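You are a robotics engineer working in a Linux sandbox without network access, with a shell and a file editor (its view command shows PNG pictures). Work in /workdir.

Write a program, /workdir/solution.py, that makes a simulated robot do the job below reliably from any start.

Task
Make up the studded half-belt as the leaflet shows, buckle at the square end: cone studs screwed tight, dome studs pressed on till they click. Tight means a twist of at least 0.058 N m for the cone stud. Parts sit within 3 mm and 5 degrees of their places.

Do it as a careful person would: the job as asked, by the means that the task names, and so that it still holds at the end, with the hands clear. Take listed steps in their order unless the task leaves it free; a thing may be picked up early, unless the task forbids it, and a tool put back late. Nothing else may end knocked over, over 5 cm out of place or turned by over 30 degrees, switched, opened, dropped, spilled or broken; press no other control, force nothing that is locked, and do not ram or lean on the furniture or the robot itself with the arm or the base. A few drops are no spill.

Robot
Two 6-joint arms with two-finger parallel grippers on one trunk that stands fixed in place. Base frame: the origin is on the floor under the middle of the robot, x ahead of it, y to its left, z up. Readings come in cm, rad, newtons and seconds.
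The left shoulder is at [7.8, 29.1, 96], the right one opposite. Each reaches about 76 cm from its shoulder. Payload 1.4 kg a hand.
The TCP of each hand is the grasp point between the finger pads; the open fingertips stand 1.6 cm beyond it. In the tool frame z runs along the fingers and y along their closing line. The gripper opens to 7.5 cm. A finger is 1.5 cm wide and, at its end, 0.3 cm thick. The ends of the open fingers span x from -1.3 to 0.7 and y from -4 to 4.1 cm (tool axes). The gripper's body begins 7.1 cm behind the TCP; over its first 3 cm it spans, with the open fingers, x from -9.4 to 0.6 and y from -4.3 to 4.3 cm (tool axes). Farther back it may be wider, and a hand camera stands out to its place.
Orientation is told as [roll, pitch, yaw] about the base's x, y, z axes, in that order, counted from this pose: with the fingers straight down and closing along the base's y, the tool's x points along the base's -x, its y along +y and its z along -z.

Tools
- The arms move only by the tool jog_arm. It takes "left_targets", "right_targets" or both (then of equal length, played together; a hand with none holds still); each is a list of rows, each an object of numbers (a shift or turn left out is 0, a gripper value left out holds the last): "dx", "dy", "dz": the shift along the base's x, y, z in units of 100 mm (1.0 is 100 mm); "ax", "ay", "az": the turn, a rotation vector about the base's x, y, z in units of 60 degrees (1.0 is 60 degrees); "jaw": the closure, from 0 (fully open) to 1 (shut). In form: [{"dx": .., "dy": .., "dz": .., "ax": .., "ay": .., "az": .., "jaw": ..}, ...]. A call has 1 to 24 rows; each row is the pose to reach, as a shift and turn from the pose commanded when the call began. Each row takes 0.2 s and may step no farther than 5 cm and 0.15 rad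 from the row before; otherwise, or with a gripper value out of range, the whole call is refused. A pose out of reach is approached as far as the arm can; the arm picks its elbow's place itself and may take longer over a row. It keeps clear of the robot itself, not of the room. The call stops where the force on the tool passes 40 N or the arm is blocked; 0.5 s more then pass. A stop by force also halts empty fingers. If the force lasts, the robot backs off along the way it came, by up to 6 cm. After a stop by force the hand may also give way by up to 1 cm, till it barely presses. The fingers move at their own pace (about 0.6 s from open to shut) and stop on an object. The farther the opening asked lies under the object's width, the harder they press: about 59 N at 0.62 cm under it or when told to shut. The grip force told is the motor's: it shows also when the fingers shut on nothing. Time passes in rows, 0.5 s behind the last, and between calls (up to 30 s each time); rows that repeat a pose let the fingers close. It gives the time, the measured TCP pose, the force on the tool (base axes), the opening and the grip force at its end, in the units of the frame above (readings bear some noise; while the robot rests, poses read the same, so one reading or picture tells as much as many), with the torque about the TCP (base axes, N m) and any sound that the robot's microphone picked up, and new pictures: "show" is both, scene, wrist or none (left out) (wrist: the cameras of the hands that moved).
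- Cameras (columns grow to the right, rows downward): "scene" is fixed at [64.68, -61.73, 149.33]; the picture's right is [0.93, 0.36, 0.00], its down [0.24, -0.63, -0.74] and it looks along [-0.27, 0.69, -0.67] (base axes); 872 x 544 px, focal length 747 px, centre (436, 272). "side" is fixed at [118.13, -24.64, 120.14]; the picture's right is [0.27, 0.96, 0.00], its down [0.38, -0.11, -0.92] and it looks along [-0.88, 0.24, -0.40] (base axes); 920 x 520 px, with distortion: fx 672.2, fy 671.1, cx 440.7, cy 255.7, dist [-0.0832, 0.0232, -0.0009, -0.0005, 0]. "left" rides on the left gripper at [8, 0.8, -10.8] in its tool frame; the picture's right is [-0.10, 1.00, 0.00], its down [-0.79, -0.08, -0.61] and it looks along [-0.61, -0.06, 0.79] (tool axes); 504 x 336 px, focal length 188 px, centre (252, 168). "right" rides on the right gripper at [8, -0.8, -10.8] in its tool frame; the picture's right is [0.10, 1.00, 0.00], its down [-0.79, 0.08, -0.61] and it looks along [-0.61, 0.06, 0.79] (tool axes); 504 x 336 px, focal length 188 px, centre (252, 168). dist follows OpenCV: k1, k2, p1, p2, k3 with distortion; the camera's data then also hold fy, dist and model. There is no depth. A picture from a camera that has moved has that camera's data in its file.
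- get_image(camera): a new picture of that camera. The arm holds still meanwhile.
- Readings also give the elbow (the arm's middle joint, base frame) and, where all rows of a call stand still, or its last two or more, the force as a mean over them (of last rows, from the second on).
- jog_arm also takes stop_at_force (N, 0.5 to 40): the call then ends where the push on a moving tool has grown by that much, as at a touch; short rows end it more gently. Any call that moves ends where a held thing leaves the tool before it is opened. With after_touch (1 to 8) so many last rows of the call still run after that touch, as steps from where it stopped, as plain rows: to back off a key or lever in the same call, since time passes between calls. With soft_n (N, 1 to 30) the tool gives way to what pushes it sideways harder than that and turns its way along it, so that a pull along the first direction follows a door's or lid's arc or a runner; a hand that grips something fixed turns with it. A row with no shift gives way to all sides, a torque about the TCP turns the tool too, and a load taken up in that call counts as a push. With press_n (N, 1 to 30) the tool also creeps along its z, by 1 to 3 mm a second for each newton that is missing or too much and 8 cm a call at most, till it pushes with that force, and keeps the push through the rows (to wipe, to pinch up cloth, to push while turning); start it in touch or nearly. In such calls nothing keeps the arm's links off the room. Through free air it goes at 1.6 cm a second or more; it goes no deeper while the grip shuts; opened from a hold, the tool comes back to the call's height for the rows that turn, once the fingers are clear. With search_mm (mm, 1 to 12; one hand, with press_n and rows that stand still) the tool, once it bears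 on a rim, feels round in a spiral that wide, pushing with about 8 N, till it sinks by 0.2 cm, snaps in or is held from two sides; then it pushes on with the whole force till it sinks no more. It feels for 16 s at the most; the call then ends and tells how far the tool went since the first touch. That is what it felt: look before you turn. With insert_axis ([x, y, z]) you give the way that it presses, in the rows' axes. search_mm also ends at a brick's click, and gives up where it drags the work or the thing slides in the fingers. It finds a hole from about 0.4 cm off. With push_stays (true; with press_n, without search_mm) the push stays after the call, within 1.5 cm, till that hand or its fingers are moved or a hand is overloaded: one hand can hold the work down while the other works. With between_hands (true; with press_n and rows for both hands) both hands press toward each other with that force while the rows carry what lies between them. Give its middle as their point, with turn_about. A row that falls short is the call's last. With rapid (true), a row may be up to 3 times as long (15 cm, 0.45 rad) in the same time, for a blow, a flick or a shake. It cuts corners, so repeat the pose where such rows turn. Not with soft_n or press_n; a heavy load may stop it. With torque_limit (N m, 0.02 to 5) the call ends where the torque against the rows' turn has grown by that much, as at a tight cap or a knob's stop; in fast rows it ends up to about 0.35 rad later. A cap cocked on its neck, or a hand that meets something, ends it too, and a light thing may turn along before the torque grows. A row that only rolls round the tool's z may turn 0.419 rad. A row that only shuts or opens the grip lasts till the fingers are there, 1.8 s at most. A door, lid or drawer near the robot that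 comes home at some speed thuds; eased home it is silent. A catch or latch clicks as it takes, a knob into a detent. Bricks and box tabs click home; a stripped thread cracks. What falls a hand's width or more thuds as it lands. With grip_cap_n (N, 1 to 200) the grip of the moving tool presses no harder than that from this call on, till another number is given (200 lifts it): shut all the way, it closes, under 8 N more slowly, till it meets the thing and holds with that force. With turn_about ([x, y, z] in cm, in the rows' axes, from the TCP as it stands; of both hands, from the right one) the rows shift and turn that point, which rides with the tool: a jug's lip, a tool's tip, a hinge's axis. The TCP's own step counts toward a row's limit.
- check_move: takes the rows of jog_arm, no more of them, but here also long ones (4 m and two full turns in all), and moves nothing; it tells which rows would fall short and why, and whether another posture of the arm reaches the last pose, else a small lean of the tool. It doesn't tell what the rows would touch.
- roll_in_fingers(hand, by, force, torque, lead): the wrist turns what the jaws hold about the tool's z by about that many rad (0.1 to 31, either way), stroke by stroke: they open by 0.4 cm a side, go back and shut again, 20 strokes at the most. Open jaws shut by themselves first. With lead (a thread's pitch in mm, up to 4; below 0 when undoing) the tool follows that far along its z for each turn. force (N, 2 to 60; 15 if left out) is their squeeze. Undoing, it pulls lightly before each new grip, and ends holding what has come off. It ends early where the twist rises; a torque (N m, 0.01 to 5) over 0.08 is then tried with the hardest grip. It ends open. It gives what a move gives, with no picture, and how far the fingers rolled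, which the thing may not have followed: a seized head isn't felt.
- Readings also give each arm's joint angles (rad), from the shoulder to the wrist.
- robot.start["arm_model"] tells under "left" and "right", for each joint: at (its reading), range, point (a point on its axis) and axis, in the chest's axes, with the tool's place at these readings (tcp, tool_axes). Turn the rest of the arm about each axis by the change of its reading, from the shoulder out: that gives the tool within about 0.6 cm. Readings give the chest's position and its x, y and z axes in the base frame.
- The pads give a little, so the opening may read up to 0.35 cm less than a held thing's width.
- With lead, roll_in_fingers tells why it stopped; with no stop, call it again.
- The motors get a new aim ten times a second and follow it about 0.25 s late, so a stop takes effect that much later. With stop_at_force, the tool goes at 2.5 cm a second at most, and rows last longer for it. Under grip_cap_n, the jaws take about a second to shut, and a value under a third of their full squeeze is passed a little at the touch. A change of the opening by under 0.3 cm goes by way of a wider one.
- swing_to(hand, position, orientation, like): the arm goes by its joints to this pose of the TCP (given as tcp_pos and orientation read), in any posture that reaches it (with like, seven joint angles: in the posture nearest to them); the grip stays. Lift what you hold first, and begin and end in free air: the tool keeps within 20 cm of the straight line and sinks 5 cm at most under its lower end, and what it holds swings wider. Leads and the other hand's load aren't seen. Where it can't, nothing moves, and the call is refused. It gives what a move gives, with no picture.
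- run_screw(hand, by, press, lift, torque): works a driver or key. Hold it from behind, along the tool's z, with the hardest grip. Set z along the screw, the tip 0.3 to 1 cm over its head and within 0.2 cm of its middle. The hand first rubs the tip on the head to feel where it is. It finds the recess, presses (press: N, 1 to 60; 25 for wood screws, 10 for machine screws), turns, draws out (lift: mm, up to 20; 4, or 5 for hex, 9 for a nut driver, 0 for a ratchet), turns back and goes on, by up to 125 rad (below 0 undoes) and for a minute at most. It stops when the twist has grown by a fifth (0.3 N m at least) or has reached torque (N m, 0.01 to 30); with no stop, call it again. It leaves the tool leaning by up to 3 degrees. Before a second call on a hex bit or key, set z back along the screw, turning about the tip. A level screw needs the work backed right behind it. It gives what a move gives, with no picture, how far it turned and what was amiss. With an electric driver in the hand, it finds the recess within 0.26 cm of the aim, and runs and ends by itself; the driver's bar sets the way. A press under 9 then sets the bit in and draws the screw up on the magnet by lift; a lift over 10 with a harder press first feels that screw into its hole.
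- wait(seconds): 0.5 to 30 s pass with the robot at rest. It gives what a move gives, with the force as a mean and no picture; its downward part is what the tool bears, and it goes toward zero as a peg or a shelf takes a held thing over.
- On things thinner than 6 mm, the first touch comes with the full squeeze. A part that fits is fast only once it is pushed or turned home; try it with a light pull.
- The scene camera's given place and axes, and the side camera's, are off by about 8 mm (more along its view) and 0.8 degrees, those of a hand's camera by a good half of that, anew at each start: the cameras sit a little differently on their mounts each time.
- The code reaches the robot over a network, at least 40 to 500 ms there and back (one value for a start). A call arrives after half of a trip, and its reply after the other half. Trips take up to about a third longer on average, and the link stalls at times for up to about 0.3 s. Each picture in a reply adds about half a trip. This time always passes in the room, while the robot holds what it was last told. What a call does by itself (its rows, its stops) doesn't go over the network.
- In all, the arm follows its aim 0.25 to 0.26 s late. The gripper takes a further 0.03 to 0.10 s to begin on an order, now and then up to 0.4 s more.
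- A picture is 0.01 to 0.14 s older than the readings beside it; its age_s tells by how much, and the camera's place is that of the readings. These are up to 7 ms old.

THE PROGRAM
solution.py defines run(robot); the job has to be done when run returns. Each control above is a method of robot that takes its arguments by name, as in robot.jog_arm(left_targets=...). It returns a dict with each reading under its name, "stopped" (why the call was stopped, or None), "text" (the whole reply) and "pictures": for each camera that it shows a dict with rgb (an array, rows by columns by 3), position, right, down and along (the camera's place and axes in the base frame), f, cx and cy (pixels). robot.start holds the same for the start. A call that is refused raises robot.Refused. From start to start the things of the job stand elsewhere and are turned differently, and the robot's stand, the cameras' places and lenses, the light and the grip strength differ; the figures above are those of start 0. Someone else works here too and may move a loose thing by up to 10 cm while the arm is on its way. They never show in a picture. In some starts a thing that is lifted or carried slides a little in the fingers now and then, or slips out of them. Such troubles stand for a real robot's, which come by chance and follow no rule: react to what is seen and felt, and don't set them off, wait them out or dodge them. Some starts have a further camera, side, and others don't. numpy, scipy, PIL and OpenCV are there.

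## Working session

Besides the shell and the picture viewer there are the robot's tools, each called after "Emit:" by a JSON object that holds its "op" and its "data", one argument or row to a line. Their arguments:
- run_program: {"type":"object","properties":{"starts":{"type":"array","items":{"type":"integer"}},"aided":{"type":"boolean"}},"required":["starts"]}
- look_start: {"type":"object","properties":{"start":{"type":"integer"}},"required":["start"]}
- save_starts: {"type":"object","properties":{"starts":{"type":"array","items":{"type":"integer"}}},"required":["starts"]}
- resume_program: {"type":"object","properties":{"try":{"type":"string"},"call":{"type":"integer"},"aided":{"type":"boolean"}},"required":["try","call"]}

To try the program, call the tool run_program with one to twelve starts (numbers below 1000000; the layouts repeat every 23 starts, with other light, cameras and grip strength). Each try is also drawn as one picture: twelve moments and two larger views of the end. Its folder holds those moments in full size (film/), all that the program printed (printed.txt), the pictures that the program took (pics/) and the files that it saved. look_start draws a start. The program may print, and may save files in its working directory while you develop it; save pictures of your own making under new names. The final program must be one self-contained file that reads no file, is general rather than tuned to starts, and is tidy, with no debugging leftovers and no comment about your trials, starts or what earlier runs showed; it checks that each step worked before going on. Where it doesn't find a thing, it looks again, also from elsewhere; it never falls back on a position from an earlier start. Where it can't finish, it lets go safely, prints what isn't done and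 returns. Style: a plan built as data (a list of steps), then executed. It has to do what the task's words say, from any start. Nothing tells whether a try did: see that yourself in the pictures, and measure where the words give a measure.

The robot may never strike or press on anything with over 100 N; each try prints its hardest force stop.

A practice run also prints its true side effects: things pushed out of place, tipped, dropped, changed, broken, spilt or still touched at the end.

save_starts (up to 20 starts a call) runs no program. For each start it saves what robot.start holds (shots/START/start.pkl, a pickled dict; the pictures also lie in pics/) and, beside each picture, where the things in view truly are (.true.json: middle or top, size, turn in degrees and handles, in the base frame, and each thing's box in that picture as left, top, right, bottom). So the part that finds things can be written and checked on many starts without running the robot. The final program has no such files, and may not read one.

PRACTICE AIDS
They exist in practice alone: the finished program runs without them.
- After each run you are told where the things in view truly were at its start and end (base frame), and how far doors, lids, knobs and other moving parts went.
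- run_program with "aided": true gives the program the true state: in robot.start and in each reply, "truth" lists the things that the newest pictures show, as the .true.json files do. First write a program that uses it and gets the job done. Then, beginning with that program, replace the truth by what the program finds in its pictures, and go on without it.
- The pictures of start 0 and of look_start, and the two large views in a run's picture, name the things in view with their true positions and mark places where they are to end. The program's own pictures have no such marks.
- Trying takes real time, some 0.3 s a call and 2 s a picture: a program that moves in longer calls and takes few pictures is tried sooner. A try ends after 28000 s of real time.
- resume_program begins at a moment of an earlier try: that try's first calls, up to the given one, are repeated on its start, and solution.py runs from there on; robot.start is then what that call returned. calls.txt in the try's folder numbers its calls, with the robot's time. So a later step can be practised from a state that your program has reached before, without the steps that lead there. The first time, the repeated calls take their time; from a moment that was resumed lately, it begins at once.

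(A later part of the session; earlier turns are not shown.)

View /workdir/tmp/m.png

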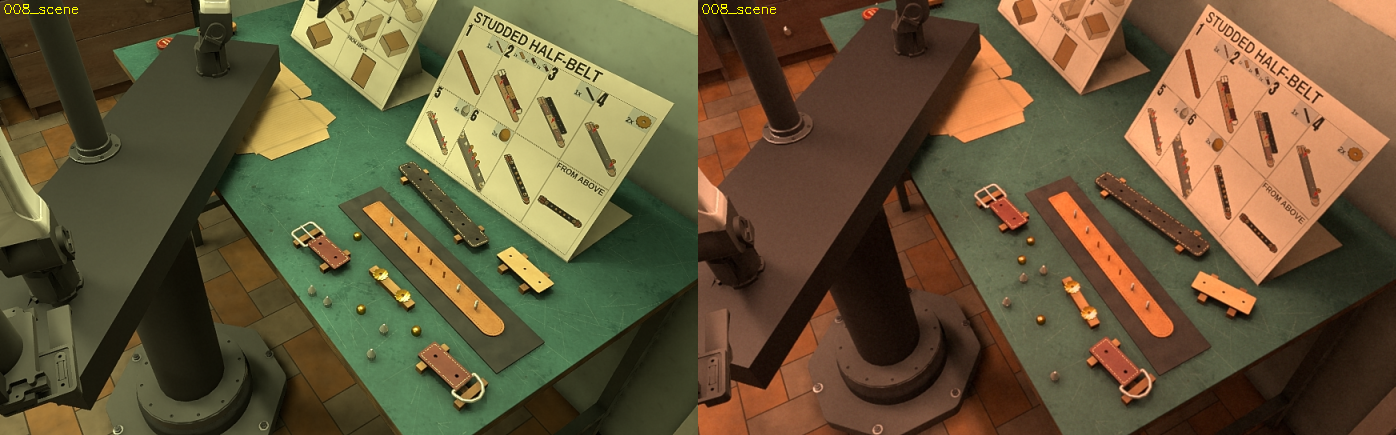

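```bash
cd /workdir; wc -l src/{geom,shapes,vis,survey,arm,cell,grasp,skills,job,harness,xlib,build}.py; cat src/geom.py src/shapes.py
```

```text
  125 src/geom.py
  181 src/shapes.py
  271 src/vis.py
  148 src/survey.py
  241 src/arm.py
  182 src/cell.py
  147 src/grasp.py
  242 src/skills.py
   74 src/job.py
   77 src/harness.py
   34 src/xlib.py
   10 src/build.py
 1732 total
import contextlib
import functools
import itertools
import re
from collections import namedtuple

import cv2
import numpy as np
from scipy.spatial import ConvexHull
from scipy.spatial.transform import Rotation

# ---------------------------------------------------------------- poses

DEG = np.pi / 180
UP = np.array([0.0, 0.0, 1.0])
DOWN = np.diag([-1.0, 1.0, -1.0])


def rot(vector):
    return Rotation.from_rotvec(np.asarray(vector, float)).as_matrix()


def rotvec(R):
    return Rotation.from_matrix(R).as_rotvec()


def norm(v):
    return np.linalg.norm(v, axis=-1)


def bearing(v):
    return np.arctan2(v[1], v[0])


def tool_axes(yaw, pitch=0.0, roll=0.0):
    """Axes of a hand whose wrist leans toward its camera by pitch and whose closing line slopes by roll."""
    return Rotation.from_euler("ZXY", [yaw, roll, -pitch]).as_matrix() @ DOWN


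class Pose:
    """A place and axes, with the poses that ride along when it moves."""

    def __init__(self, p=(0, 0, 0), R=np.eye(3)):
        self.p, self.R, self.riders = np.array(p, float), np.array(R, float), []

    def __matmul__(self, other):
        return Pose(self.at(other.p), self.R @ other.R)

    def __sub__(self, other):
        return np.r_[self.p - other.p, rotvec(self.R @ other.R.T)]

    def inverse(self):
        return Pose(-self.p @ self.R, self.R.T)

    def at(self, local):
        return np.asarray(local, float) @ self.R.T + self.p

    def local(self, point):
        return (np.asarray(point, float) - self.p) @ self.R

    def shifted(self, shift=0.0):
        return Pose(self.p + shift, self.R)

    def turned(self, vector, about):
        return Pose(about + rot(vector) @ (self.p - about), rot(vector) @ self.R)

    @property
    def yaw(self):
        return bearing(self.R[:, 0])

    @property
    def tilt(self):
        return np.arccos(np.clip(self.R[2, 2], -1, 1))

    def family(self):
        return [self] + [member for rider in self.riders for member in rider.family()]

    def move_to(self, pose):
        change = pose @ self.inverse()
        change.R = rot(rotvec(change.R))
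        for member in self.family():
            member.p, member.R = change.at(member.p), change.R @ member.R


# ---------------------------------------------------------------- arm geometry

UPPER_ARM, FOREARM, FOREARM_BEND = 26.4, np.hypot(24.5, 6.0), np.arctan2(6.0, 24.5)
SHOULDER_OFFSET, WRIST_LINK, WRIST_TO_TCP = 2.0, 7.4, np.array([4.4, 0.0, 16.63])
JOINT_RANGE = np.array([[-2.56, 2.99], [-1.51, 2.03], [0.42, 3.03], [-1.51, 1.51], [0.06, 3.08], [-2.03, 2.03]])


def arm_root(side):
    return np.array([6.0, 30.0 * side, 96.0])


def inverse_kinematics(side, pose, reserve=0.0):
    """Joint angles for a tool pose in the base frame, or for one short of it that leaves a reserve of reach; the reach to spare."""
    wrist = pose.p - pose.R @ WRIST_TO_TCP - arm_root(side)
    azimuth = bearing(wrist)
    lean, sway, twist = Rotation.from_matrix(rot(-azimuth * UP) @ pose.R @ DOWN).as_euler("YXZ") * [-1, 1, 1]
    out = norm(wrist[:2]) - SHOULDER_OFFSET - WRIST_LINK * np.sin(lean)
    high = wrist[2] + WRIST_LINK * np.cos(lean)
    spare = UPPER_ARM + FOREARM - np.hypot(out, high)
    span = UPPER_ARM + FOREARM - max(spare, reserve)
    out = np.sign(out) * np.sqrt(max(span ** 2 - high ** 2, 0))
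    bend = np.arccos(np.clip((span ** 2 - UPPER_ARM ** 2 - FOREARM ** 2) / (2 * UPPER_ARM * FOREARM), -1, 1))
    shoulder = np.arctan2(out, high) - np.arctan2(FOREARM * np.sin(bend), UPPER_ARM + FOREARM * np.cos(bend))
    elbow = bend + FOREARM_BEND
    q = [-azimuth * side, shoulder, elbow, np.pi - lean - shoulder - elbow, np.pi / 2 + sway * side, twist * side]
    return np.array(q), spare


def forward_kinematics(side, q):
    """Tool pose in the base frame, and a point on each joint's axis with its direction."""
    plane = rot(-q[0] * side * UP)
    slope = q[1] + q[2] - FOREARM_BEND
    link = plane @ rot([0, q[1] + q[2] + q[3] - np.pi, 0])
    flange = link @ rot([(q[4] - np.pi / 2) * side, 0, 0])
    points = np.cumsum([arm_root(side), plane[:, 0] * SHOULDER_OFFSET,
                        plane @ [np.sin(q[1]), 0, np.cos(q[1])] * UPPER_ARM,
                        plane @ [np.sin(slope), 0, np.cos(slope)] * FOREARM,
                        -link[:, 2] * WRIST_LINK, np.zeros(3)], 0)
    axes = np.array([-side * UP, plane[:, 1], plane[:, 1], plane[:, 1], link[:, 0] * side, flange[:, 2] * side])
    R = flange @ rot(q[5] * side * UP) @ DOWN
    return Pose(points[5] + R @ WRIST_TO_TCP, R), points, axes
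from geom import *

# ---------------------------------------------------------------- what the things look like (cm)

POSTS = (-11.2, -7.0, -3.4, 0.0, 3.4, 7.0, 11.2)
POST_TOPS = (2.81, 2.51, 2.27, 2.27, 2.27, 2.51, 2.81)
POST_RADII = (0.238, 0.238, 0.172, 0.172, 0.172, 0.238, 0.238)
MAT_TOP, BACKING_TOP, FILLER_TOP, FACE_TOP, WASHER_TOP, REST_TOP = 0.37, 0.78, 1.38, 1.73, 2.02, 1.17

WORK_AREA, SEARCH_AREA = ((-38, -19, -1), (23, 15, 1)), ((-40, -28, -1), (30, 18, 9))

# Colours as log(red / green), log(green / blue) and 0.4 log(green), counted from the mat's grey
GREY, BLACK, BENCH, WOOD = (0.0, 0.0, 0.0), (0.0, 0.0, -0.35), (-0.39, 0.03, 0.15), (0.22, 0.3, 0.21)
TAN, WINE, CREAM, SLATE = (0.33, 0.42, 0.24), (0.47, 0.08, 0.04), (0.08, 0.25, 0.39), (0.05, 0.06, 0.05)
STEEL, PEWTER = (0.0, 0.04, 0.26), (-0.08, 0.04, 0.15)
BRASS, POST_BRASS, GILT = (0.06, 0.8, 0.02), (0.5, 1.1, 0.0), (0.19, 0.75, 0.18)
USUAL_GREY = np.array([0.03, 0.03, 1.8])
OUTLINE, DARK_LINE, LIGHT_LINE, RIM, CREASE = range(5)


def circle(radius, z, count):
    a = np.arange(count) * 2 * np.pi / count
    return np.c_[radius * np.cos(a), radius * np.sin(a), np.full(count, z)]


def rounded(x0, x1, half, z, r0=0.0, r1=0.0, arc=8):
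    """Corners, anticlockwise, of a rectangle whose ends have the corner radii r0 and r1."""
    centres = [(x1 - r1, r1 - half, r1), (x1 - r1, half - r1, r1), (x0 + r0, half - r0, r0), (x0 + r0, r0 - half, r0)]
    return np.array([(x + r * np.cos(a), y + r * np.sin(a), z) for i, (x, y, r) in enumerate(centres)
                     for a in np.linspace(i - 1, i, arc if r else 1) * np.pi / 2])


def trace(corners, step, closed=True):
    """Evenly spaced points along a line of corners, and the stride that leads from each to the next."""
    corners = np.vstack([corners, corners[:1]]) if closed else np.asarray(corners)
    run = np.r_[0, np.cumsum(norm(np.diff(corners, axis=0)))]
    marks = np.arange(step / 2, run[-1] - step / 4, step)
    a, b = (np.stack([np.interp(marks + d * step, run, c) for c in corners.T], 1) for d in (-0.1, 0.1))
    return (a + b) / 2, (b - a) * 5


class Solid:
    """A convex piece of a thing."""

    def __init__(self, corners, colour, side_colour=None):
        self.corners, self.colour = np.array(corners, float), colour
        self.planes = np.unique(ConvexHull(self.corners).equations.round(5), axis=0)
        self.colours = np.where(np.abs(self.planes[:, 2:3]) > 0.5, colour, side_colour or colour)


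class Shape:
    """The solids of a thing, and the edges and lines by which it is measured."""

    def __init__(self):
        self.solids, self.plates, self.lines, self.rounds = [], [], [], []

    def block(self, low, high):
        self.solids.append(Solid(list(itertools.product(*zip(low, high))), BLACK))
        return self

    def plate(self, x0, x1, half, z0, z1, colour, r0=0.0, r1=0.0, shade=-0.3):
        self.plates.append((*trace(rounded(x0, x1, half, z1, r0, r1), 0.2), z1 - z0))
        corners = np.vstack([rounded(x0, x1, half, z, r0, r1, 4) for z in (z0, z1)])
        self.solids.append(Solid(corners, colour, (0.7 * colour[0], colour[1], shade)))
        return self

    def line(self, corners, kind, step=0.2, closed=True):
        self.lines.append((*trace(corners, step, closed), kind))
        return self

    def holes(self, places, radius, z):
        for x in places:
            self.line(circle(radius, z, 24) + [x, 0, 0], RIM, 0.12)
        return self

    def turned(self, profile, colour, x=0.0):
        self.rounds.append(np.vstack([circle(r, z, 36) for r, z in profile]) + [x, 0, 0])
        self.solids.append(Solid(np.vstack([circle(r, z, 12) for r, z in profile]) + [x, 0, 0], colour))
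        return self

    def skin(self):
        """Points all over the shape, for keeping clear of it."""
        rims = [points[::2] - drop * UP for points, _, thick in self.plates for drop in (0, thick)]
        return np.vstack([solid.corners for solid in self.solids] + rims)

    def wire(self, path):
        for a, b in zip(path, path[1:] + path[:1]):
            ends = [circle(0.22, z, 6) + [*end, 0] for end in (a, b) for z in (0.08, 0.52)]
            self.solids.append(Solid(np.vstack(ends), STEEL))
        return self


def belt_shape():
    shape = Shape().plate(-17.8, 16.8, 2.01, MAT_TOP, BACKING_TOP, TAN, 0.4, 2.0)
    shape.line(rounded(-17.44, 16.43, 1.65, BACKING_TOP, 0.0, 1.64), DARK_LINE)
    for x, top, r in zip(POSTS, POST_TOPS, POST_RADII):
        shape.turned([(r, BACKING_TOP), (r, top - 0.11), (r - 0.1, top)], STEEL if r > 0.2 else POST_BRASS, x)
    return shape


def tab_shape(wire):
    shape = Shape().plate(-3.63, 4.0, 1.81, 0, 0.6, WINE, 0.3, 0.3)
    return shape.line(rounded(-3.25, 3.65, 1.45, 0.6), LIGHT_LINE).holes((-2.1, 2.1), 0.283, 0.6).wire(wire)


def rest_shape(*bars):
    shape = Shape()
    shape.solids.append(Solid(list(itertools.product(bars, (-0.5, 0.5), (0, 0.5))), WOOD))
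    for x in bars:
        shape.plate(x - 0.6, x + 0.6, 3.0, 0, REST_TOP, WOOD, shade=-0.1)
    return shape


def finger_shape(side):
    """A finger whose pad lies at y = 0. Each section gives z, the x of its back and front, and its thickness."""
    sections = [(1.6, -0.49, 0.66, 0.27), (-1.3, -2.8, 0.71, 0.77), (-3.8, -4.62, 0.76, 1.79), (-7.1, -7.2, 0.8, 2.75)]
    shape = Shape()
    for pair in zip(sections, sections[1:]):
        shape.solids.append(Solid([(x, y * side, z) for z, back, front, thick in pair
                                   for x, y in ((back, 0), (back, 0.25), (front, 0), (front, thick))], BLACK))
        if pair[1] != sections[-1]:
            shape.rounds.append(shape.solids[-1].corners)
    return shape


WIRES = {"buckle tab": [(-3.6, -2.3), (-7.0, -2.35), (-7.45, -1.8), (-7.45, 0), (-3.8, 0), (-7.45, 0), (-7.45, 1.8),
                        (-7.0, 2.35), (-3.6, 2.3)],
         "ring tab": [(-4.0 - 2.4 * np.sin(a), 2.4 * np.cos(a)) for a in np.linspace(-0.2, np.pi + 0.2, 8)]}
ROUND = ("rosette washer", "cone stud", "dome stud")
SHAPES = {
    "mat": Shape().plate(-21.48, 21.48, 4.98, 0, MAT_TOP, GREY),
    "backing strap": belt_shape(),
    "buckle tab": tab_shape(WIRES["buckle tab"]),
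    "ring tab": tab_shape(WIRES["ring tab"]),
    "filler strip": Shape().plate(-4.93, 4.93, 1.84, 0, 0.6, CREAM, 0.35, 0.35).holes(POSTS[2:5], 0.23, 0.6),
    "face strap": (Shape().plate(-12.6, 12.6, 2.0, 0, 0.35, SLATE, 0.8, 0.8)
                   .line(rounded(-12.24, 12.24, 1.65, 0.35, 0.45, 0.45), LIGHT_LINE)
                   .holes(POSTS[2:5], 0.23, 0.35).holes(POSTS[:2] + POSTS[5:], 0.287, 0.35)),
    "rosette washer": Shape().turned([(1.21, 0), (1.21, 0.29)], GILT).holes((0,), 0.272, 0.29),
    "cone stud": Shape().turned([(0.675, 0), (0.675, 0.84), (0.11, 2.0)], PEWTER).line(circle(0.66, 0.89, 24), CREASE, 0.12),
    "dome stud": Shape().turned([(0.765, 0)] + [(0.765 * np.cos(a), 0.63 + 0.585 * np.sin(a))
                                                for a in np.linspace(0, 1.4, 5)], BRASS),
    "tab rest": rest_shape(-3.75, 3.75),
    "filler rest": rest_shape(-2.45, 2.45),
    "face rest": rest_shape(-9.0, 9.0),
    "washer rest": Shape().plate(-4.99, 4.99, 0.79, 0, REST_TOP, WOOD, shade=-0.1),
    "first finger": finger_shape(-1),
    "second finger": finger_shape(1),
    "hand": (Shape().block((-9.4, -5.0, -11.0), (0.6, 5.0, -7.1)).block((-8.5, -4.0, -20.0), (0.0, 4.0, -11.0))
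             .block((0.0, -2.2, -14.0), (9.0, 2.2, -11.3))),
    "camera": Shape().block((-1.2, -1.2, -2.5), (1.2, 1.2, -0.01)),
}


class Thing(Pose):
    """A thing in the room, with the covariance of its place and turn."""

    def __init__(self, kind, pose=Pose()):
        super().__init__(pose.p, pose.R)
        self.kind, self.shape = kind, SHAPES[kind]
        self.cov, self.match, self.shown, self.covered = np.zeros((6, 6)), 0.0, 0, False

    @property
    def corners(self):
        return self.at(np.vstack([solid.corners for solid in self.shape.solids]))

    def distance(self, points):
        """About how far each point is outside the thing."""
        points = self.local(points)
        return np.min([(points @ s.planes[:, :3].T + s.planes[:, 3]).max(-1) for s in self.shape.solids], 0)


def spread(shift, turn, axes=np.eye(3)):
    """Covariance of a pose from its spreads (cm, degrees) along the given axes."""
    root = np.kron(np.eye(2), axes) * np.r_[np.broadcast_to(shift, 3), np.broadcast_to(turn, 3) * DEG]
    return root @ root.T


def flat(shift, turn, thing):
    """The covariance of a thing that can only slide and turn on what it stands on."""
    return spread((shift, shift, 0), (0, 0, 0 if thing.kind in ROUND else turn))
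```

```bash
cd /workdir; cat src/vis.py
```

```text
from shapes import *

# ---------------------------------------------------------------- measuring poses in pictures

FINE_STAGES = (3.0, 1.0), (2.0, 0.5), (1.5, 0.35)  # how far an edge is sought, and how near it should lie (pixels)


def sample(image, uv, mode=cv2.INTER_LINEAR):
    grid = np.clip(uv, -1e4, 1e4).reshape(len(uv), -1, 2).astype(np.float32)
    return cv2.remap(image, grid, None, mode, borderMode=cv2.BORDER_REPLICATE).reshape(uv.shape[:-1] + image.shape[2:])


class View(Pose):
    """A picture, the pose of its camera and the things that may show in it."""

    def __init__(self, picture, pose, things=()):
        super().__init__(pose.p, pose.R)
        self.things = list(things)
        self.f, self.centre = picture["f"], np.array([picture["cx"], picture["cy"]]) - 0.5
        self.rgb = np.asarray(picture["rgb"], np.float32)
        red, green, blue = cv2.split(np.log(cv2.GaussianBlur(self.rgb, (0, 0), 0.6) + 6))
        self.colour = cv2.merge([red - green, green - blue, 0.4 * green])
        glare = np.clip((green - 5.25) / 0.15, 0, 1) * np.clip(3 - np.abs(red - green - 0.07) / 0.05, 0, 1)
        self.gilded = self.colour + glare[..., None] * ((USUAL_GREY + GILT).astype(np.float32) - self.colour)
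        self.size = np.array(self.rgb.shape[1::-1])
        self.hidden = np.zeros(self.rgb.shape[:2], np.uint8)

    def project(self, points):
        c = self.local(points)
        return c[..., :2] / np.maximum(c[..., 2:], 0.01) * self.f + self.centre

    def rays(self, uv):
        xy = (np.asarray(uv, float) - self.centre) / self.f
        return np.concatenate([xy, np.ones_like(xy[..., :1])], -1) @ self.R.T

    def shows(self, uv):
        ij = np.clip(np.rint(uv), 0, self.size - 1).astype(int)
        return ((uv > 3) & (uv < self.size - 4)).all(-1) & (self.hidden[ij[..., 1], ij[..., 0]] == 0)

    def flow(self, points):
        """Pixels that each point moves for each cm that it moves in the room (n x 2 x 3)."""
        c = self.local(points)[:, :, None]
        return (self.R.T[:2] - c[:, :2] / c[:, 2:] * self.R[:, 2]) * self.f / c[:, 2:]

    def cast(self, uv):
        """Depth, colour and number of the first thing on the ray through each pixel."""
        depth, colour, owner = np.full(len(uv), np.inf), np.tile(BENCH, (len(uv), 1)), np.full(len(uv), -1)
        rays, (u, v) = self.rays(uv), uv.T.copy()
        for number, thing in enumerate(self.things):
            eye = thing.local(self.p)
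            for solid in thing.shape.solids:
                box = self.project(thing.at(solid.corners))
                (u0, v0), (u1, v1) = box.min(0), box.max(0)
                rows = np.flatnonzero((u > u0) & (u < u1) & (v > v0) & (v < v1))
                if len(rows):
                    rate = solid.planes[:, :3] @ (rays[rows] @ thing.R).T + 1e-12
                    meet = -(solid.planes[:, :3] @ eye + solid.planes[:, 3])[:, None] / rate
                    entry = np.where(rate < 0, meet, -np.inf)
                    near = entry.max(0)
                    hit = (near < np.where(rate > 0, meet, np.inf).min(0)) & (near > 0) & (near < depth[rows])
                    rows = rows[hit]
                    depth[rows], colour[rows], owner[rows] = near[hit], solid.colours[entry[:, hit].argmax(0)], number
        return depth, colour, owner


def edge_points(view, thing):
    """Rows of point, stride and kind along a thing's edges as the view sees them, in the thing's own frame."""
    eye, runs = thing.local(view.p), list(thing.shape.lines)
    for points, strides, thick in thing.shape.plates:
        facing = np.cross(strides, eye - points)[:, 2] < 0
        runs += [(points, strides, OUTLINE), (points[facing] - thick * UP, strides[facing], OUTLINE)]
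    for points in thing.shape.rounds:
        uv = view.project(thing.at(points))
        if np.abs(uv - view.centre).max() < view.size[0]:
            hull = cv2.convexHull(uv.astype(np.float32), clockwise=True, returnPoints=False)[:, 0]
            runs.append((*trace(points[hull], 0.1), OUTLINE))
    return np.vstack([np.zeros((0, 7))] + [np.c_[p, s, np.full(len(p), kind)] for p, s, kind in runs if not thing.covered])


class Edges:
    """The points on the edges of some things that a view should show. What lies behind the vague ones is not known."""

    def __init__(self, view, things, spacing=2.0):
        rows = [edge_points(view, thing) for thing in things]
        self.view = view
        self.owner = np.concatenate([np.full(len(r), view.things.index(t)) for r, t in zip(rows, things)])
        self.own, self.kind = np.vstack(rows)[:, :3], np.vstack(rows)[:, 6]
        self.uv = view.project(self.points())
        stride = view.project(np.vstack([t.at(r[:, :3] + 0.1 * r[:, 3:6]) for r, t in zip(rows, things)])) - self.uv
        self.stride = 10 * norm(stride) + 1e-9
        self.normal = 10 * np.c_[-stride[:, 1], stride[:, 0]] / self.stride[:, None]
        self.keep(view.shows(self.uv) & (np.arange(len(self.uv)) * 0.618 % 1 < self.stride / spacing))
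        offsets = np.array([-2.4, -1.0, 1.0, 2.4])[:, None, None]
        depth, colour, owner = (a.reshape(4, len(self.uv), *a.shape[1:])
                                for a in view.cast((self.uv + offsets * self.normal).reshape(-1, 2)))
        self.contrast = (0.4 * (colour[0] - colour[3]) + 0.6 * (colour[1] - colour[2]))
        self.clean = (norm(colour[0] - colour[1]) < 0.01) & (norm(colour[2] - colour[3]) < 0.01)
        rays = view.rays(self.uv)
        ground = view.p + rays * view.p[2] / np.maximum(-rays[:, 2:], 1e-3)
        self.vague = (owner[2] < 0) & (np.clip(ground, *WORK_AREA) != ground).any(1)
        distance = view.local(self.points())[:, 2]
        in_front = (depth[2] > 0.95 * distance) | (owner[2] == self.owner)
        outline = in_front & (norm(colour[1] - colour[2]) > 0.15) & (norm(self.contrast) > 0.15)
        inside = (owner == self.owner).all(0) & (depth[1] + depth[2] > 2 * distance - 0.4)
        self.keep((owner[1] == self.owner) & np.where(self.kind == OUTLINE, outline, inside))

    def keep(self, rows):
        vars(self).update({name: value[rows] for name, value in vars(self).items() if name != "view"})

    def colours(self, uv):
        """The picture's colours at pixels near each point (... x n x 2); on a washer, glare counts as its gilding."""
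        gilt = np.array([thing.kind == "rosette washer" for thing in self.view.things])[self.owner]
        colours = sample(self.view.colour, uv)
        if gilt.any():
            colours[:, gilt] = sample(self.view.gilded, uv[:, gilt])
        return colours

    def points(self):
        points = self.own.copy()
        for number in np.unique(self.owner):
            points[self.owner == number] = self.view.things[number].at(self.own[self.owner == number])
        return points

    def flow(self, unknowns):
        """Pixels that each point moves for a unit step of each unknown (n x 2 x unknowns)."""
        points, parts = self.points(), []
        flow = self.view.flow(points)
        for unknown in unknowns:
            family = unknown.pose.family()
            moves = np.array([(t in family) - (self.view in family) for t in self.view.things])[self.owner]
            part, rows = np.zeros((len(points), 2, len(unknown.x))), moves != 0
            lever = np.cross((points[rows] - unknown.pose.p)[:, None], flow[rows])
            part[rows] = np.concatenate([flow[rows], lever], 2) @ unknown.basis * moves[rows, None, None]
            parts.append(part)
        return np.concatenate(parts, 2)

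    def search(self, reach):
        """Finds, within reach pixels across each edge, the picture's edge that looks most like it."""
        self.found, self.weight = self.uv, np.zeros(len(self.uv))
        if not len(self.uv):
            return self
        steps, kind = np.arange(-reach - 2, reach + 2.1, 0.5), self.kind[:, None]
        width = np.select([self.kind == OUTLINE, self.kind == RIM], [0.9, 0.4], np.clip(self.stride, 1, 6))
        along = np.c_[self.normal[:, 1], -self.normal[:, 0]] * width[:, None]
        across = self.uv[:, None] + steps[:, None] * self.normal[:, None]
        rgb = sum(sample(self.view.rgb, across + a * along[:, None], cv2.INTER_CUBIC) for a in np.linspace(-1, 1, 5)) / 5
        grey, slope = rgb.mean(2), rgb[:, 4:-2] - rgb[:, 2:-4] + 0.5 * (rgb[:, 5:-1] - rgb[:, 1:-5])
        ridge = grey[:, 3:-3] - (grey[:, :-6] + grey[:, 6:]) / 2
        strength = np.select([kind == DARK_LINE, kind == LIGHT_LINE, kind == RIM],
                             [-2 * ridge, ridge, slope.mean(2)], norm(slope) / np.sqrt(3))
        colour = self.colours(across.swapaxes(0, 1)).swapaxes(0, 1)
        change = colour[:, :-6] - colour[:, 6:]
        agreed = (change * self.contrast[:, None]).sum(2) / (norm(self.contrast)[:, None] + 1e-9)
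        alike = np.clip(2.5 * agreed / (norm(change) + 1e-9) - 0.5, 0, 1) * np.clip(
            4 * agreed / (norm(self.contrast)[:, None] + 0.1) - 0.5, 0, 1)
        alike[(self.kind != OUTLINE) | self.vague] = 1
        a, b, c = strength[:, :-2], strength[:, 1:-1], strength[:, 2:]
        quality = (b >= a) * (b > c) * np.clip(b / 7 - 1, 0, 1) * alike[:, 1:-1]
        shift = steps[4:-4] + 0.25 * np.clip((c - a) / np.maximum(2 * b - a - c, 1e-6), -1, 1)
        best = np.arange(len(b)), np.argmax(quality * np.sqrt(np.abs(b)) * (1 - 0.5 * (steps[4:-4] / reach) ** 2), 1)
        self.found, self.weight = self.uv + shift[best][:, None] * self.normal, quality[best]
        return self

    def miss(self):
        return ((self.found - self.view.project(self.points())) * self.normal).sum(1)


class Unknown:
    """A pose that a fit may change, within what its covariance allows."""

    def __init__(self, pose, cov):
        values, vectors = np.linalg.eigh(cov)
        self.pose = pose
        self.basis = vectors[:, values > 1e-10] * np.sqrt(values[values > 1e-10])
        self.x, self.cov = np.zeros(self.basis.shape[1]), cov

    def step(self, change):
        self.x = self.x + change
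        shift, turn = (self.basis @ change).reshape(2, 3)
        self.pose.move_to(Pose(self.pose.p + shift, rot(turn) @ self.pose.R))


def align(views, things, unknown, seed=0):
    """Brings one unknown pose to within a pixel or two, by a narrowing random search on colour contrasts."""
    if not things:
        return
    random, root = np.random.default_rng(seed), 1.3 * np.eye(len(unknown.x))
    for level in range(5):
        sets = [e for e in (Edges(v, [t for t in things if t in v.things], 1.0) for v in views) if len(e.uv) > 5]
        for e in sets:
            e.keep((e.kind == OUTLINE) | (e.kind == RIM))
            J = np.einsum("ni,nik->nk", e.normal, e.flow([unknown])) @ root
            worth = np.sqrt((J @ np.linalg.inv(J.T @ J + 10 * np.eye(len(root))) * J).sum(1) + 1e-9) ** 1.5
            e.keep(random.choice(len(J), min(3 * len(J), 400), p=worth / worth.sum()) if len(J) else [])
        sets = [(e, e.flow([unknown])) for e in sets if len(e.uv) > 5]
        widths = [norm(np.einsum("ni,nik->nk", e.normal, flow) @ root) for e, flow in sets]
        if not sets or np.percentile(np.concatenate(widths), 90) < 0.9:
            return
        probes = []
        for (e, flow), width in zip(sets, widths):
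            offset = (1.2 + np.minimum(width, 25) * random.uniform(0, 1, (2, len(width)))) * [[-1], [1]]
            offset[:, e.kind == RIM] = [[-1.2], [1.5]]
            uv = e.uv + offset[..., None] * e.normal
            wanted = np.subtract(*e.view.cast(uv.reshape(-1, 2))[1].reshape(2, -1, 3))
            wanted[e.kind == RIM] = BLACK
            probes.append((e, uv, flow, wanted.astype(np.float32)))
        mean = 0.0
        for _ in range(3):
            tries = mean + random.standard_normal((300, len(root))) @ root.T
            score = -0.5 * norm(tries + unknown.x) ** 2
            for e, uv, flow, wanted in probes:
                moved = np.moveaxis(flow @ tries.T, 2, 0)
                change = e.colours(uv[0] + moved) - e.colours(uv[1] + moved)
                size = np.maximum(norm(change), 0.7 * norm(wanted) + 0.05) * np.maximum(norm(wanted), 0.5)
                score += 150 * (np.einsum("tnc,nc->tn", change, wanted) / size).mean(1)
            best = tries[np.argsort(-score)[:24]]
            mean = best[:12].mean(0)
            root = np.linalg.cholesky(0.85 * np.cov(best.T).reshape(len(root), -1) + 0.15 * root @ root.T)
        unknown.step(mean)


def refine(views, things, unknowns, stages=FINE_STAGES):
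    """Moves the unknown poses till the things' edges lie on the pictures'; notes how well each thing matches."""
    sizes = np.cumsum([0] + [len(u.x) for u in unknowns])
    for reach, width in stages:
        sets = [Edges(v, [t for t in things if t in v.things]).search(reach) for v in views]
        J = np.vstack([np.einsum("ni,nik->nk", e.normal, e.flow(unknowns)) for e in sets])
        trust = np.concatenate([e.weight * np.where(e.clean & ~e.vague, 1, 0.3) for e in sets])
        for widen in (3, 2, 1, 1, 1):
            miss = np.concatenate([e.miss() for e in sets])
            weight = trust / (1 + (miss / (widen * width)) ** 2) ** 2 / (2 * width) ** 2
            cov = np.linalg.inv(J.T @ (J * weight[:, None]) + np.eye(sizes[-1]))
            change = cov @ (J.T @ (weight * miss) - np.concatenate([u.x for u in unknowns]))
            for unknown, a, b in zip(unknowns, sizes, sizes[1:]):
                unknown.step(change[a:b])
                unknown.cov = unknown.basis @ cov[a:b, a:b] @ unknown.basis.T
    hits = [(e.weight > 0.3) & (np.abs(e.miss()) < 1.0) for e in sets]
    for thing in things:
        mine = np.concatenate([hit[(e.owner == e.view.things.index(thing)) & (~e.vague | (e.weight > 0.3))]
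                               for e, hit in zip(sets, hits) if thing in e.view.things])
        thing.match, thing.shown = mine.sum() / max(len(mine), 10), len(mine)


def matching(things):
    """The share of some things' edge points that the last fit found in its pictures."""
    return sum(thing.match * thing.shown for thing in things) / max(sum(thing.shown for thing in things), 1)


def locate(view, things, unknown, tries, enough=0.65):
    """Fits an unknown pose, anew if the things match poorly; keeps the best fit and gives how well it matches."""
    start, fits = unknown.pose.shifted(), []
    for seed in range(tries):
        unknown.pose.move_to(start)
        unknown.x = np.zeros_like(unknown.x)
        align([view], things, unknown, seed)
        refine([view], things, [unknown])
        fits.append((matching(things), unknown.pose.shifted(), unknown.x))
        if fits[-1][0] > enough:
            break
    match, pose, unknown.x = max(fits, key=lambda fit: fit[0])
    unknown.pose.move_to(pose)
    return match


def track(view, thing, cov, least=0.45):
    """Fits a thing near where it is thought to be; leaves it there if the picture does not bear the fit out."""
    before, match = thing.shifted(), thing.match
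    if not (found := locate(view, thing.family(), Unknown(thing, cov), 2, max(least, 0.65)) >= least):
        thing.move_to(before)
        thing.match = match
    return found
```

```bash
cd /workdir; cat src/survey.py
```

```text
from vis import *

# ---------------------------------------------------------------- finding things

SHEENS = {GILT: [(0.1, 0.5, 0.35), (0.26, 1.0, 0.07), (0.04, 0.15, 0.4)],
          BRASS: [(0.08, 1.1, -0.13), (0.05, 0.4, 0.2)], PEWTER: [(-0.11, 0.05, 0.0), (-0.02, 0.01, 0.33)]}
RESTS = {"buckle tab": ("tab rest", -1.64), "ring tab": ("tab rest", -1.16),
         "filler strip": ("filler rest", 0.0), "face strap": ("face rest", 0.0)}
KIT = {"buckle tab": 1, "ring tab": 1, "filler strip": 1, "face strap": 1, "rosette washer": 2, "dome stud": 3, "cone stud": 4}


def likeness(seen, colour, shadow=0.05):
    off = seen - colour
    off[..., 2] -= np.clip(off[..., 2], -shadow, 0)
    return np.exp(-0.5 * ((off / (0.1 + 0.2 * np.abs(colour))) ** 2).sum(-1))


def candidates(view, kind, foot, count):
    """Scored poses at a height where the picture has the colour and outline of such a thing, the likeliest first."""
    body, is_round = SHAPES[kind].solids[0], kind in ROUND
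    top = body.corners[:, 2].max() * (0.5 if is_round else 1)
    cell = 0.25 if is_round else 0.5
    marks = np.arange(-42, 42, cell)
    grid = np.stack(np.meshgrid(marks, marks, [foot + top]), -1)[:, :, 0]
    uv = view.project(grid)
    seen, shown = sample(view.colour, uv), view.shows(uv)
    expected = view.cast(uv.reshape(-1, 2))[1].reshape(seen.shape) if view.things else np.zeros_like(seen)
    on_mat = shown & (norm(expected) == 0)
    seen = seen - (np.median(seen[on_mat], 0) if view.things and on_mat.sum() > 200 else USUAL_GREY)
    explained = (likeness(seen, expected, 0.3) * shown).astype(np.float32)
    fit = np.max([likeness(seen, shade) for shade in [body.colour] + SHEENS.get(body.colour, [])], 0) * shown
    fit = (fit / (fit + explained + 0.1)).astype(np.float32)
    half, found = int((norm(body.corners[:, :2]).max() + 1.2) / cell), []
    for yaw in [0.0] if is_round else np.arange(0, np.pi, 2 / half):
        mask = np.zeros((2 * half + 1, 2 * half + 1), np.uint8)
        corners = (body.corners @ rot(yaw * UP).T)[:, :2] / cell + half
        cv2.fillConvexPoly(mask, cv2.convexHull(np.rint(corners * 16).astype(np.int32)), 1, shift=4)
        border = np.abs(cv2.distanceTransform(1 - mask, cv2.DIST_L2, 3) * cell - 0.7) < 0.4
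        score = cv2.filter2D(fit, -1, mask / mask.sum()) * np.sqrt(np.abs(cv2.filter2D(explained, -1, border / border.sum())))
        score *= (np.clip(grid, *SEARCH_AREA) == grid).all(-1)
        for _ in range(count if is_round else 2):
            i, j = np.unravel_index(score.argmax(), score.shape)
            found.append((score[i, j], Pose(grid[i, j] - top * UP, rot(yaw * UP))))
            cv2.circle(score, (int(j), int(i)), half - 2, 0, -1)
    poses = []
    for score, pose in sorted(found, key=lambda f: -f[0]):
        if score > 0.2 and all(norm(pose.p - other.p) > (1.2 if is_round else 3) for _, other in poses):
            poses.append((score, pose))
    return poses[:count]


def metal_shown(view, kind, pose):
    """The share of a tab's buckle or ring that shows as bright grey metal."""
    wire = trace(np.c_[WIRES[kind], np.full(len(WIRES[kind]), 0.4)], 0.3, closed=False)[0]
    leather = np.median(sample(view.colour, view.project(pose.at(circle(1.0, 0.6, 12)))), 0)
    seen = sample(view.colour, view.project(pose.at(wire)))
    return np.mean((norm(seen[:, :2] - USUAL_GREY[:2]) < 0.17) & (seen[:, 2] > leather[2] + 0.05))


def support(thing, others):
    """The height of the highest of some other things under a thing."""
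    body = thing.at(thing.shape.solids[0].corners) * [1, 1, 0]
    under = np.vstack([body.mean(0) + share * (body - body.mean(0)) for share in np.linspace(0.1, 0.9, 7)])
    heights = np.arange(0.03, 3, 0.1)
    points = under + heights[:, None, None] * UP
    return max([0.0] + [height + 0.05 for other in others + thing.riders if other is not thing and other.distance(thing.p) < 13
                        for height in heights[(other.distance(points) < 0).any(1)]])


def find(view, kind, feet, count=1):
    """Up to count things of a kind that the view shows besides those known, standing at one of some heights."""
    known, found = list(view.things), []
    ends = (0, np.pi) if kind in WIRES else (0,)
    for foot in feet:
        for (score, pose), end in itertools.product(candidates(view, kind, foot, count + 2), ends):
            thing = Thing(kind, pose.turned(end * UP, pose.p))
            if kind in RESTS and foot == REST_TOP and support(thing, known) == 0:
                thing.riders = [Thing(RESTS[kind][0], thing @ Pose([RESTS[kind][1], 0, -REST_TOP]))]
            view.things = known + thing.family()
            unknown = Unknown(thing, spread((0.2, 0.2, 0), 0) if kind in ROUND else spread((0.7, 0.7, 0), (0, 0, 6)))
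            align([view], [thing], unknown)
            refine([view], [thing], [unknown])
            view.things, thing.cov = known, unknown.cov
            if kind in WIRES:
                metal = {other: metal_shown(view, other, thing) for other in WIRES}
                score = metal[kind] if metal[kind] == max(0.5, *metal.values()) else 0
            if score and thing.match > 0.45:
                found.append((score + thing.match - min(abs(support(thing, known) - foot), 0.3), thing))
    things = []
    for _, thing in sorted(found, key=lambda f: -f[0]):
        if all(norm(thing.p - other.p) > 1.2 for other in things):
            things.append(thing)
    return things[:count]


def camera_pose(picture):
    u, _, vt = np.linalg.svd(np.c_[picture["right"], picture["down"], picture["along"]])
    return Pose(picture["position"], u @ vt)


def find_mat(picture):
    """The camera's pose in the work frame, which lies on the bench under the mat, with x toward the strap's round end."""
    for height in (74, 70, 78, 66, 82, 86):
        view, found = View(picture, camera_pose(picture).shifted([-50, 0, -height])), []
        for (_, pose), end in itertools.product(candidates(view, "backing strap", 0, 2), (0, np.pi)):
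            pose = pose.turned(end * UP, pose.at([-0.5, 0, 0]))
            mat, strap = Thing("mat", pose), Thing("backing strap", pose)
            view.things, mat.riders = [mat, strap], [strap]
            both = Unknown(mat, spread(0.5, (0.8, 0.8, 1.5)) + spread((0, 0, 3), 0, view.R))
            align([view], view.things, both)
            refine([view], view.things, [both])
            if min(mat.match, strap.match) > 0.55:
                found.append((mat.match + strap.match, mat.inverse() @ view))
        if found:
            return max(found, key=lambda f: f[0])[1]
    return None


def find_washers(view):
    """The two washers and the bar that they lie on."""
    known, best = list(view.things), (1.6, [])
    for (_, a), (_, b) in itertools.combinations(candidates(view, "rosette washer", REST_TOP, 5), 2):
        if 2.6 < norm(a.p - b.p) < 8:
            rest = Thing("washer rest", Pose((a.p + b.p) / 2 - REST_TOP * UP, rot(bearing(a.p - b.p) * UP)))
            group = [Thing("rosette washer", a), Thing("rosette washer", b), rest]
            view.things = known + group
            unknowns = [Unknown(t, spread((0.5, 0.5, 0), (0, 0, 4 * (t is rest)))) for t in group]
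            for unknown in unknowns[::-1]:
                align([view], [unknown.pose], unknown)
            refine([view], group, unknowns)
            best = max(best, (sum(t.match for t in group), group), key=lambda f: f[0])
    view.things = known
    return best[1]


def find_kit(view, astray):
    """Adds to the view the missing parts and the rests under them. Kinds that have gone astray may lie on anything."""
    for kind, count in KIT.items():
        missing, found = count - sum(thing.kind == kind for thing in view.things), []
        if missing == 2 and kind == "rosette washer" and all(thing.kind != "washer rest" for thing in view.things):
            found = find_washers(view)
        if missing and not found and (kind in astray or kind != "rosette washer"):
            feet = (0, MAT_TOP, BACKING_TOP, REST_TOP, FACE_TOP, 2.5) if kind in astray else [REST_TOP * (kind in RESTS)]
            found = find(view, kind, feet, missing)
        for thing in found:
            for member in thing.family():
                member.cov = flat(0.15, 1, member)
            view.things, thing.riders = view.things + thing.family(), []
```

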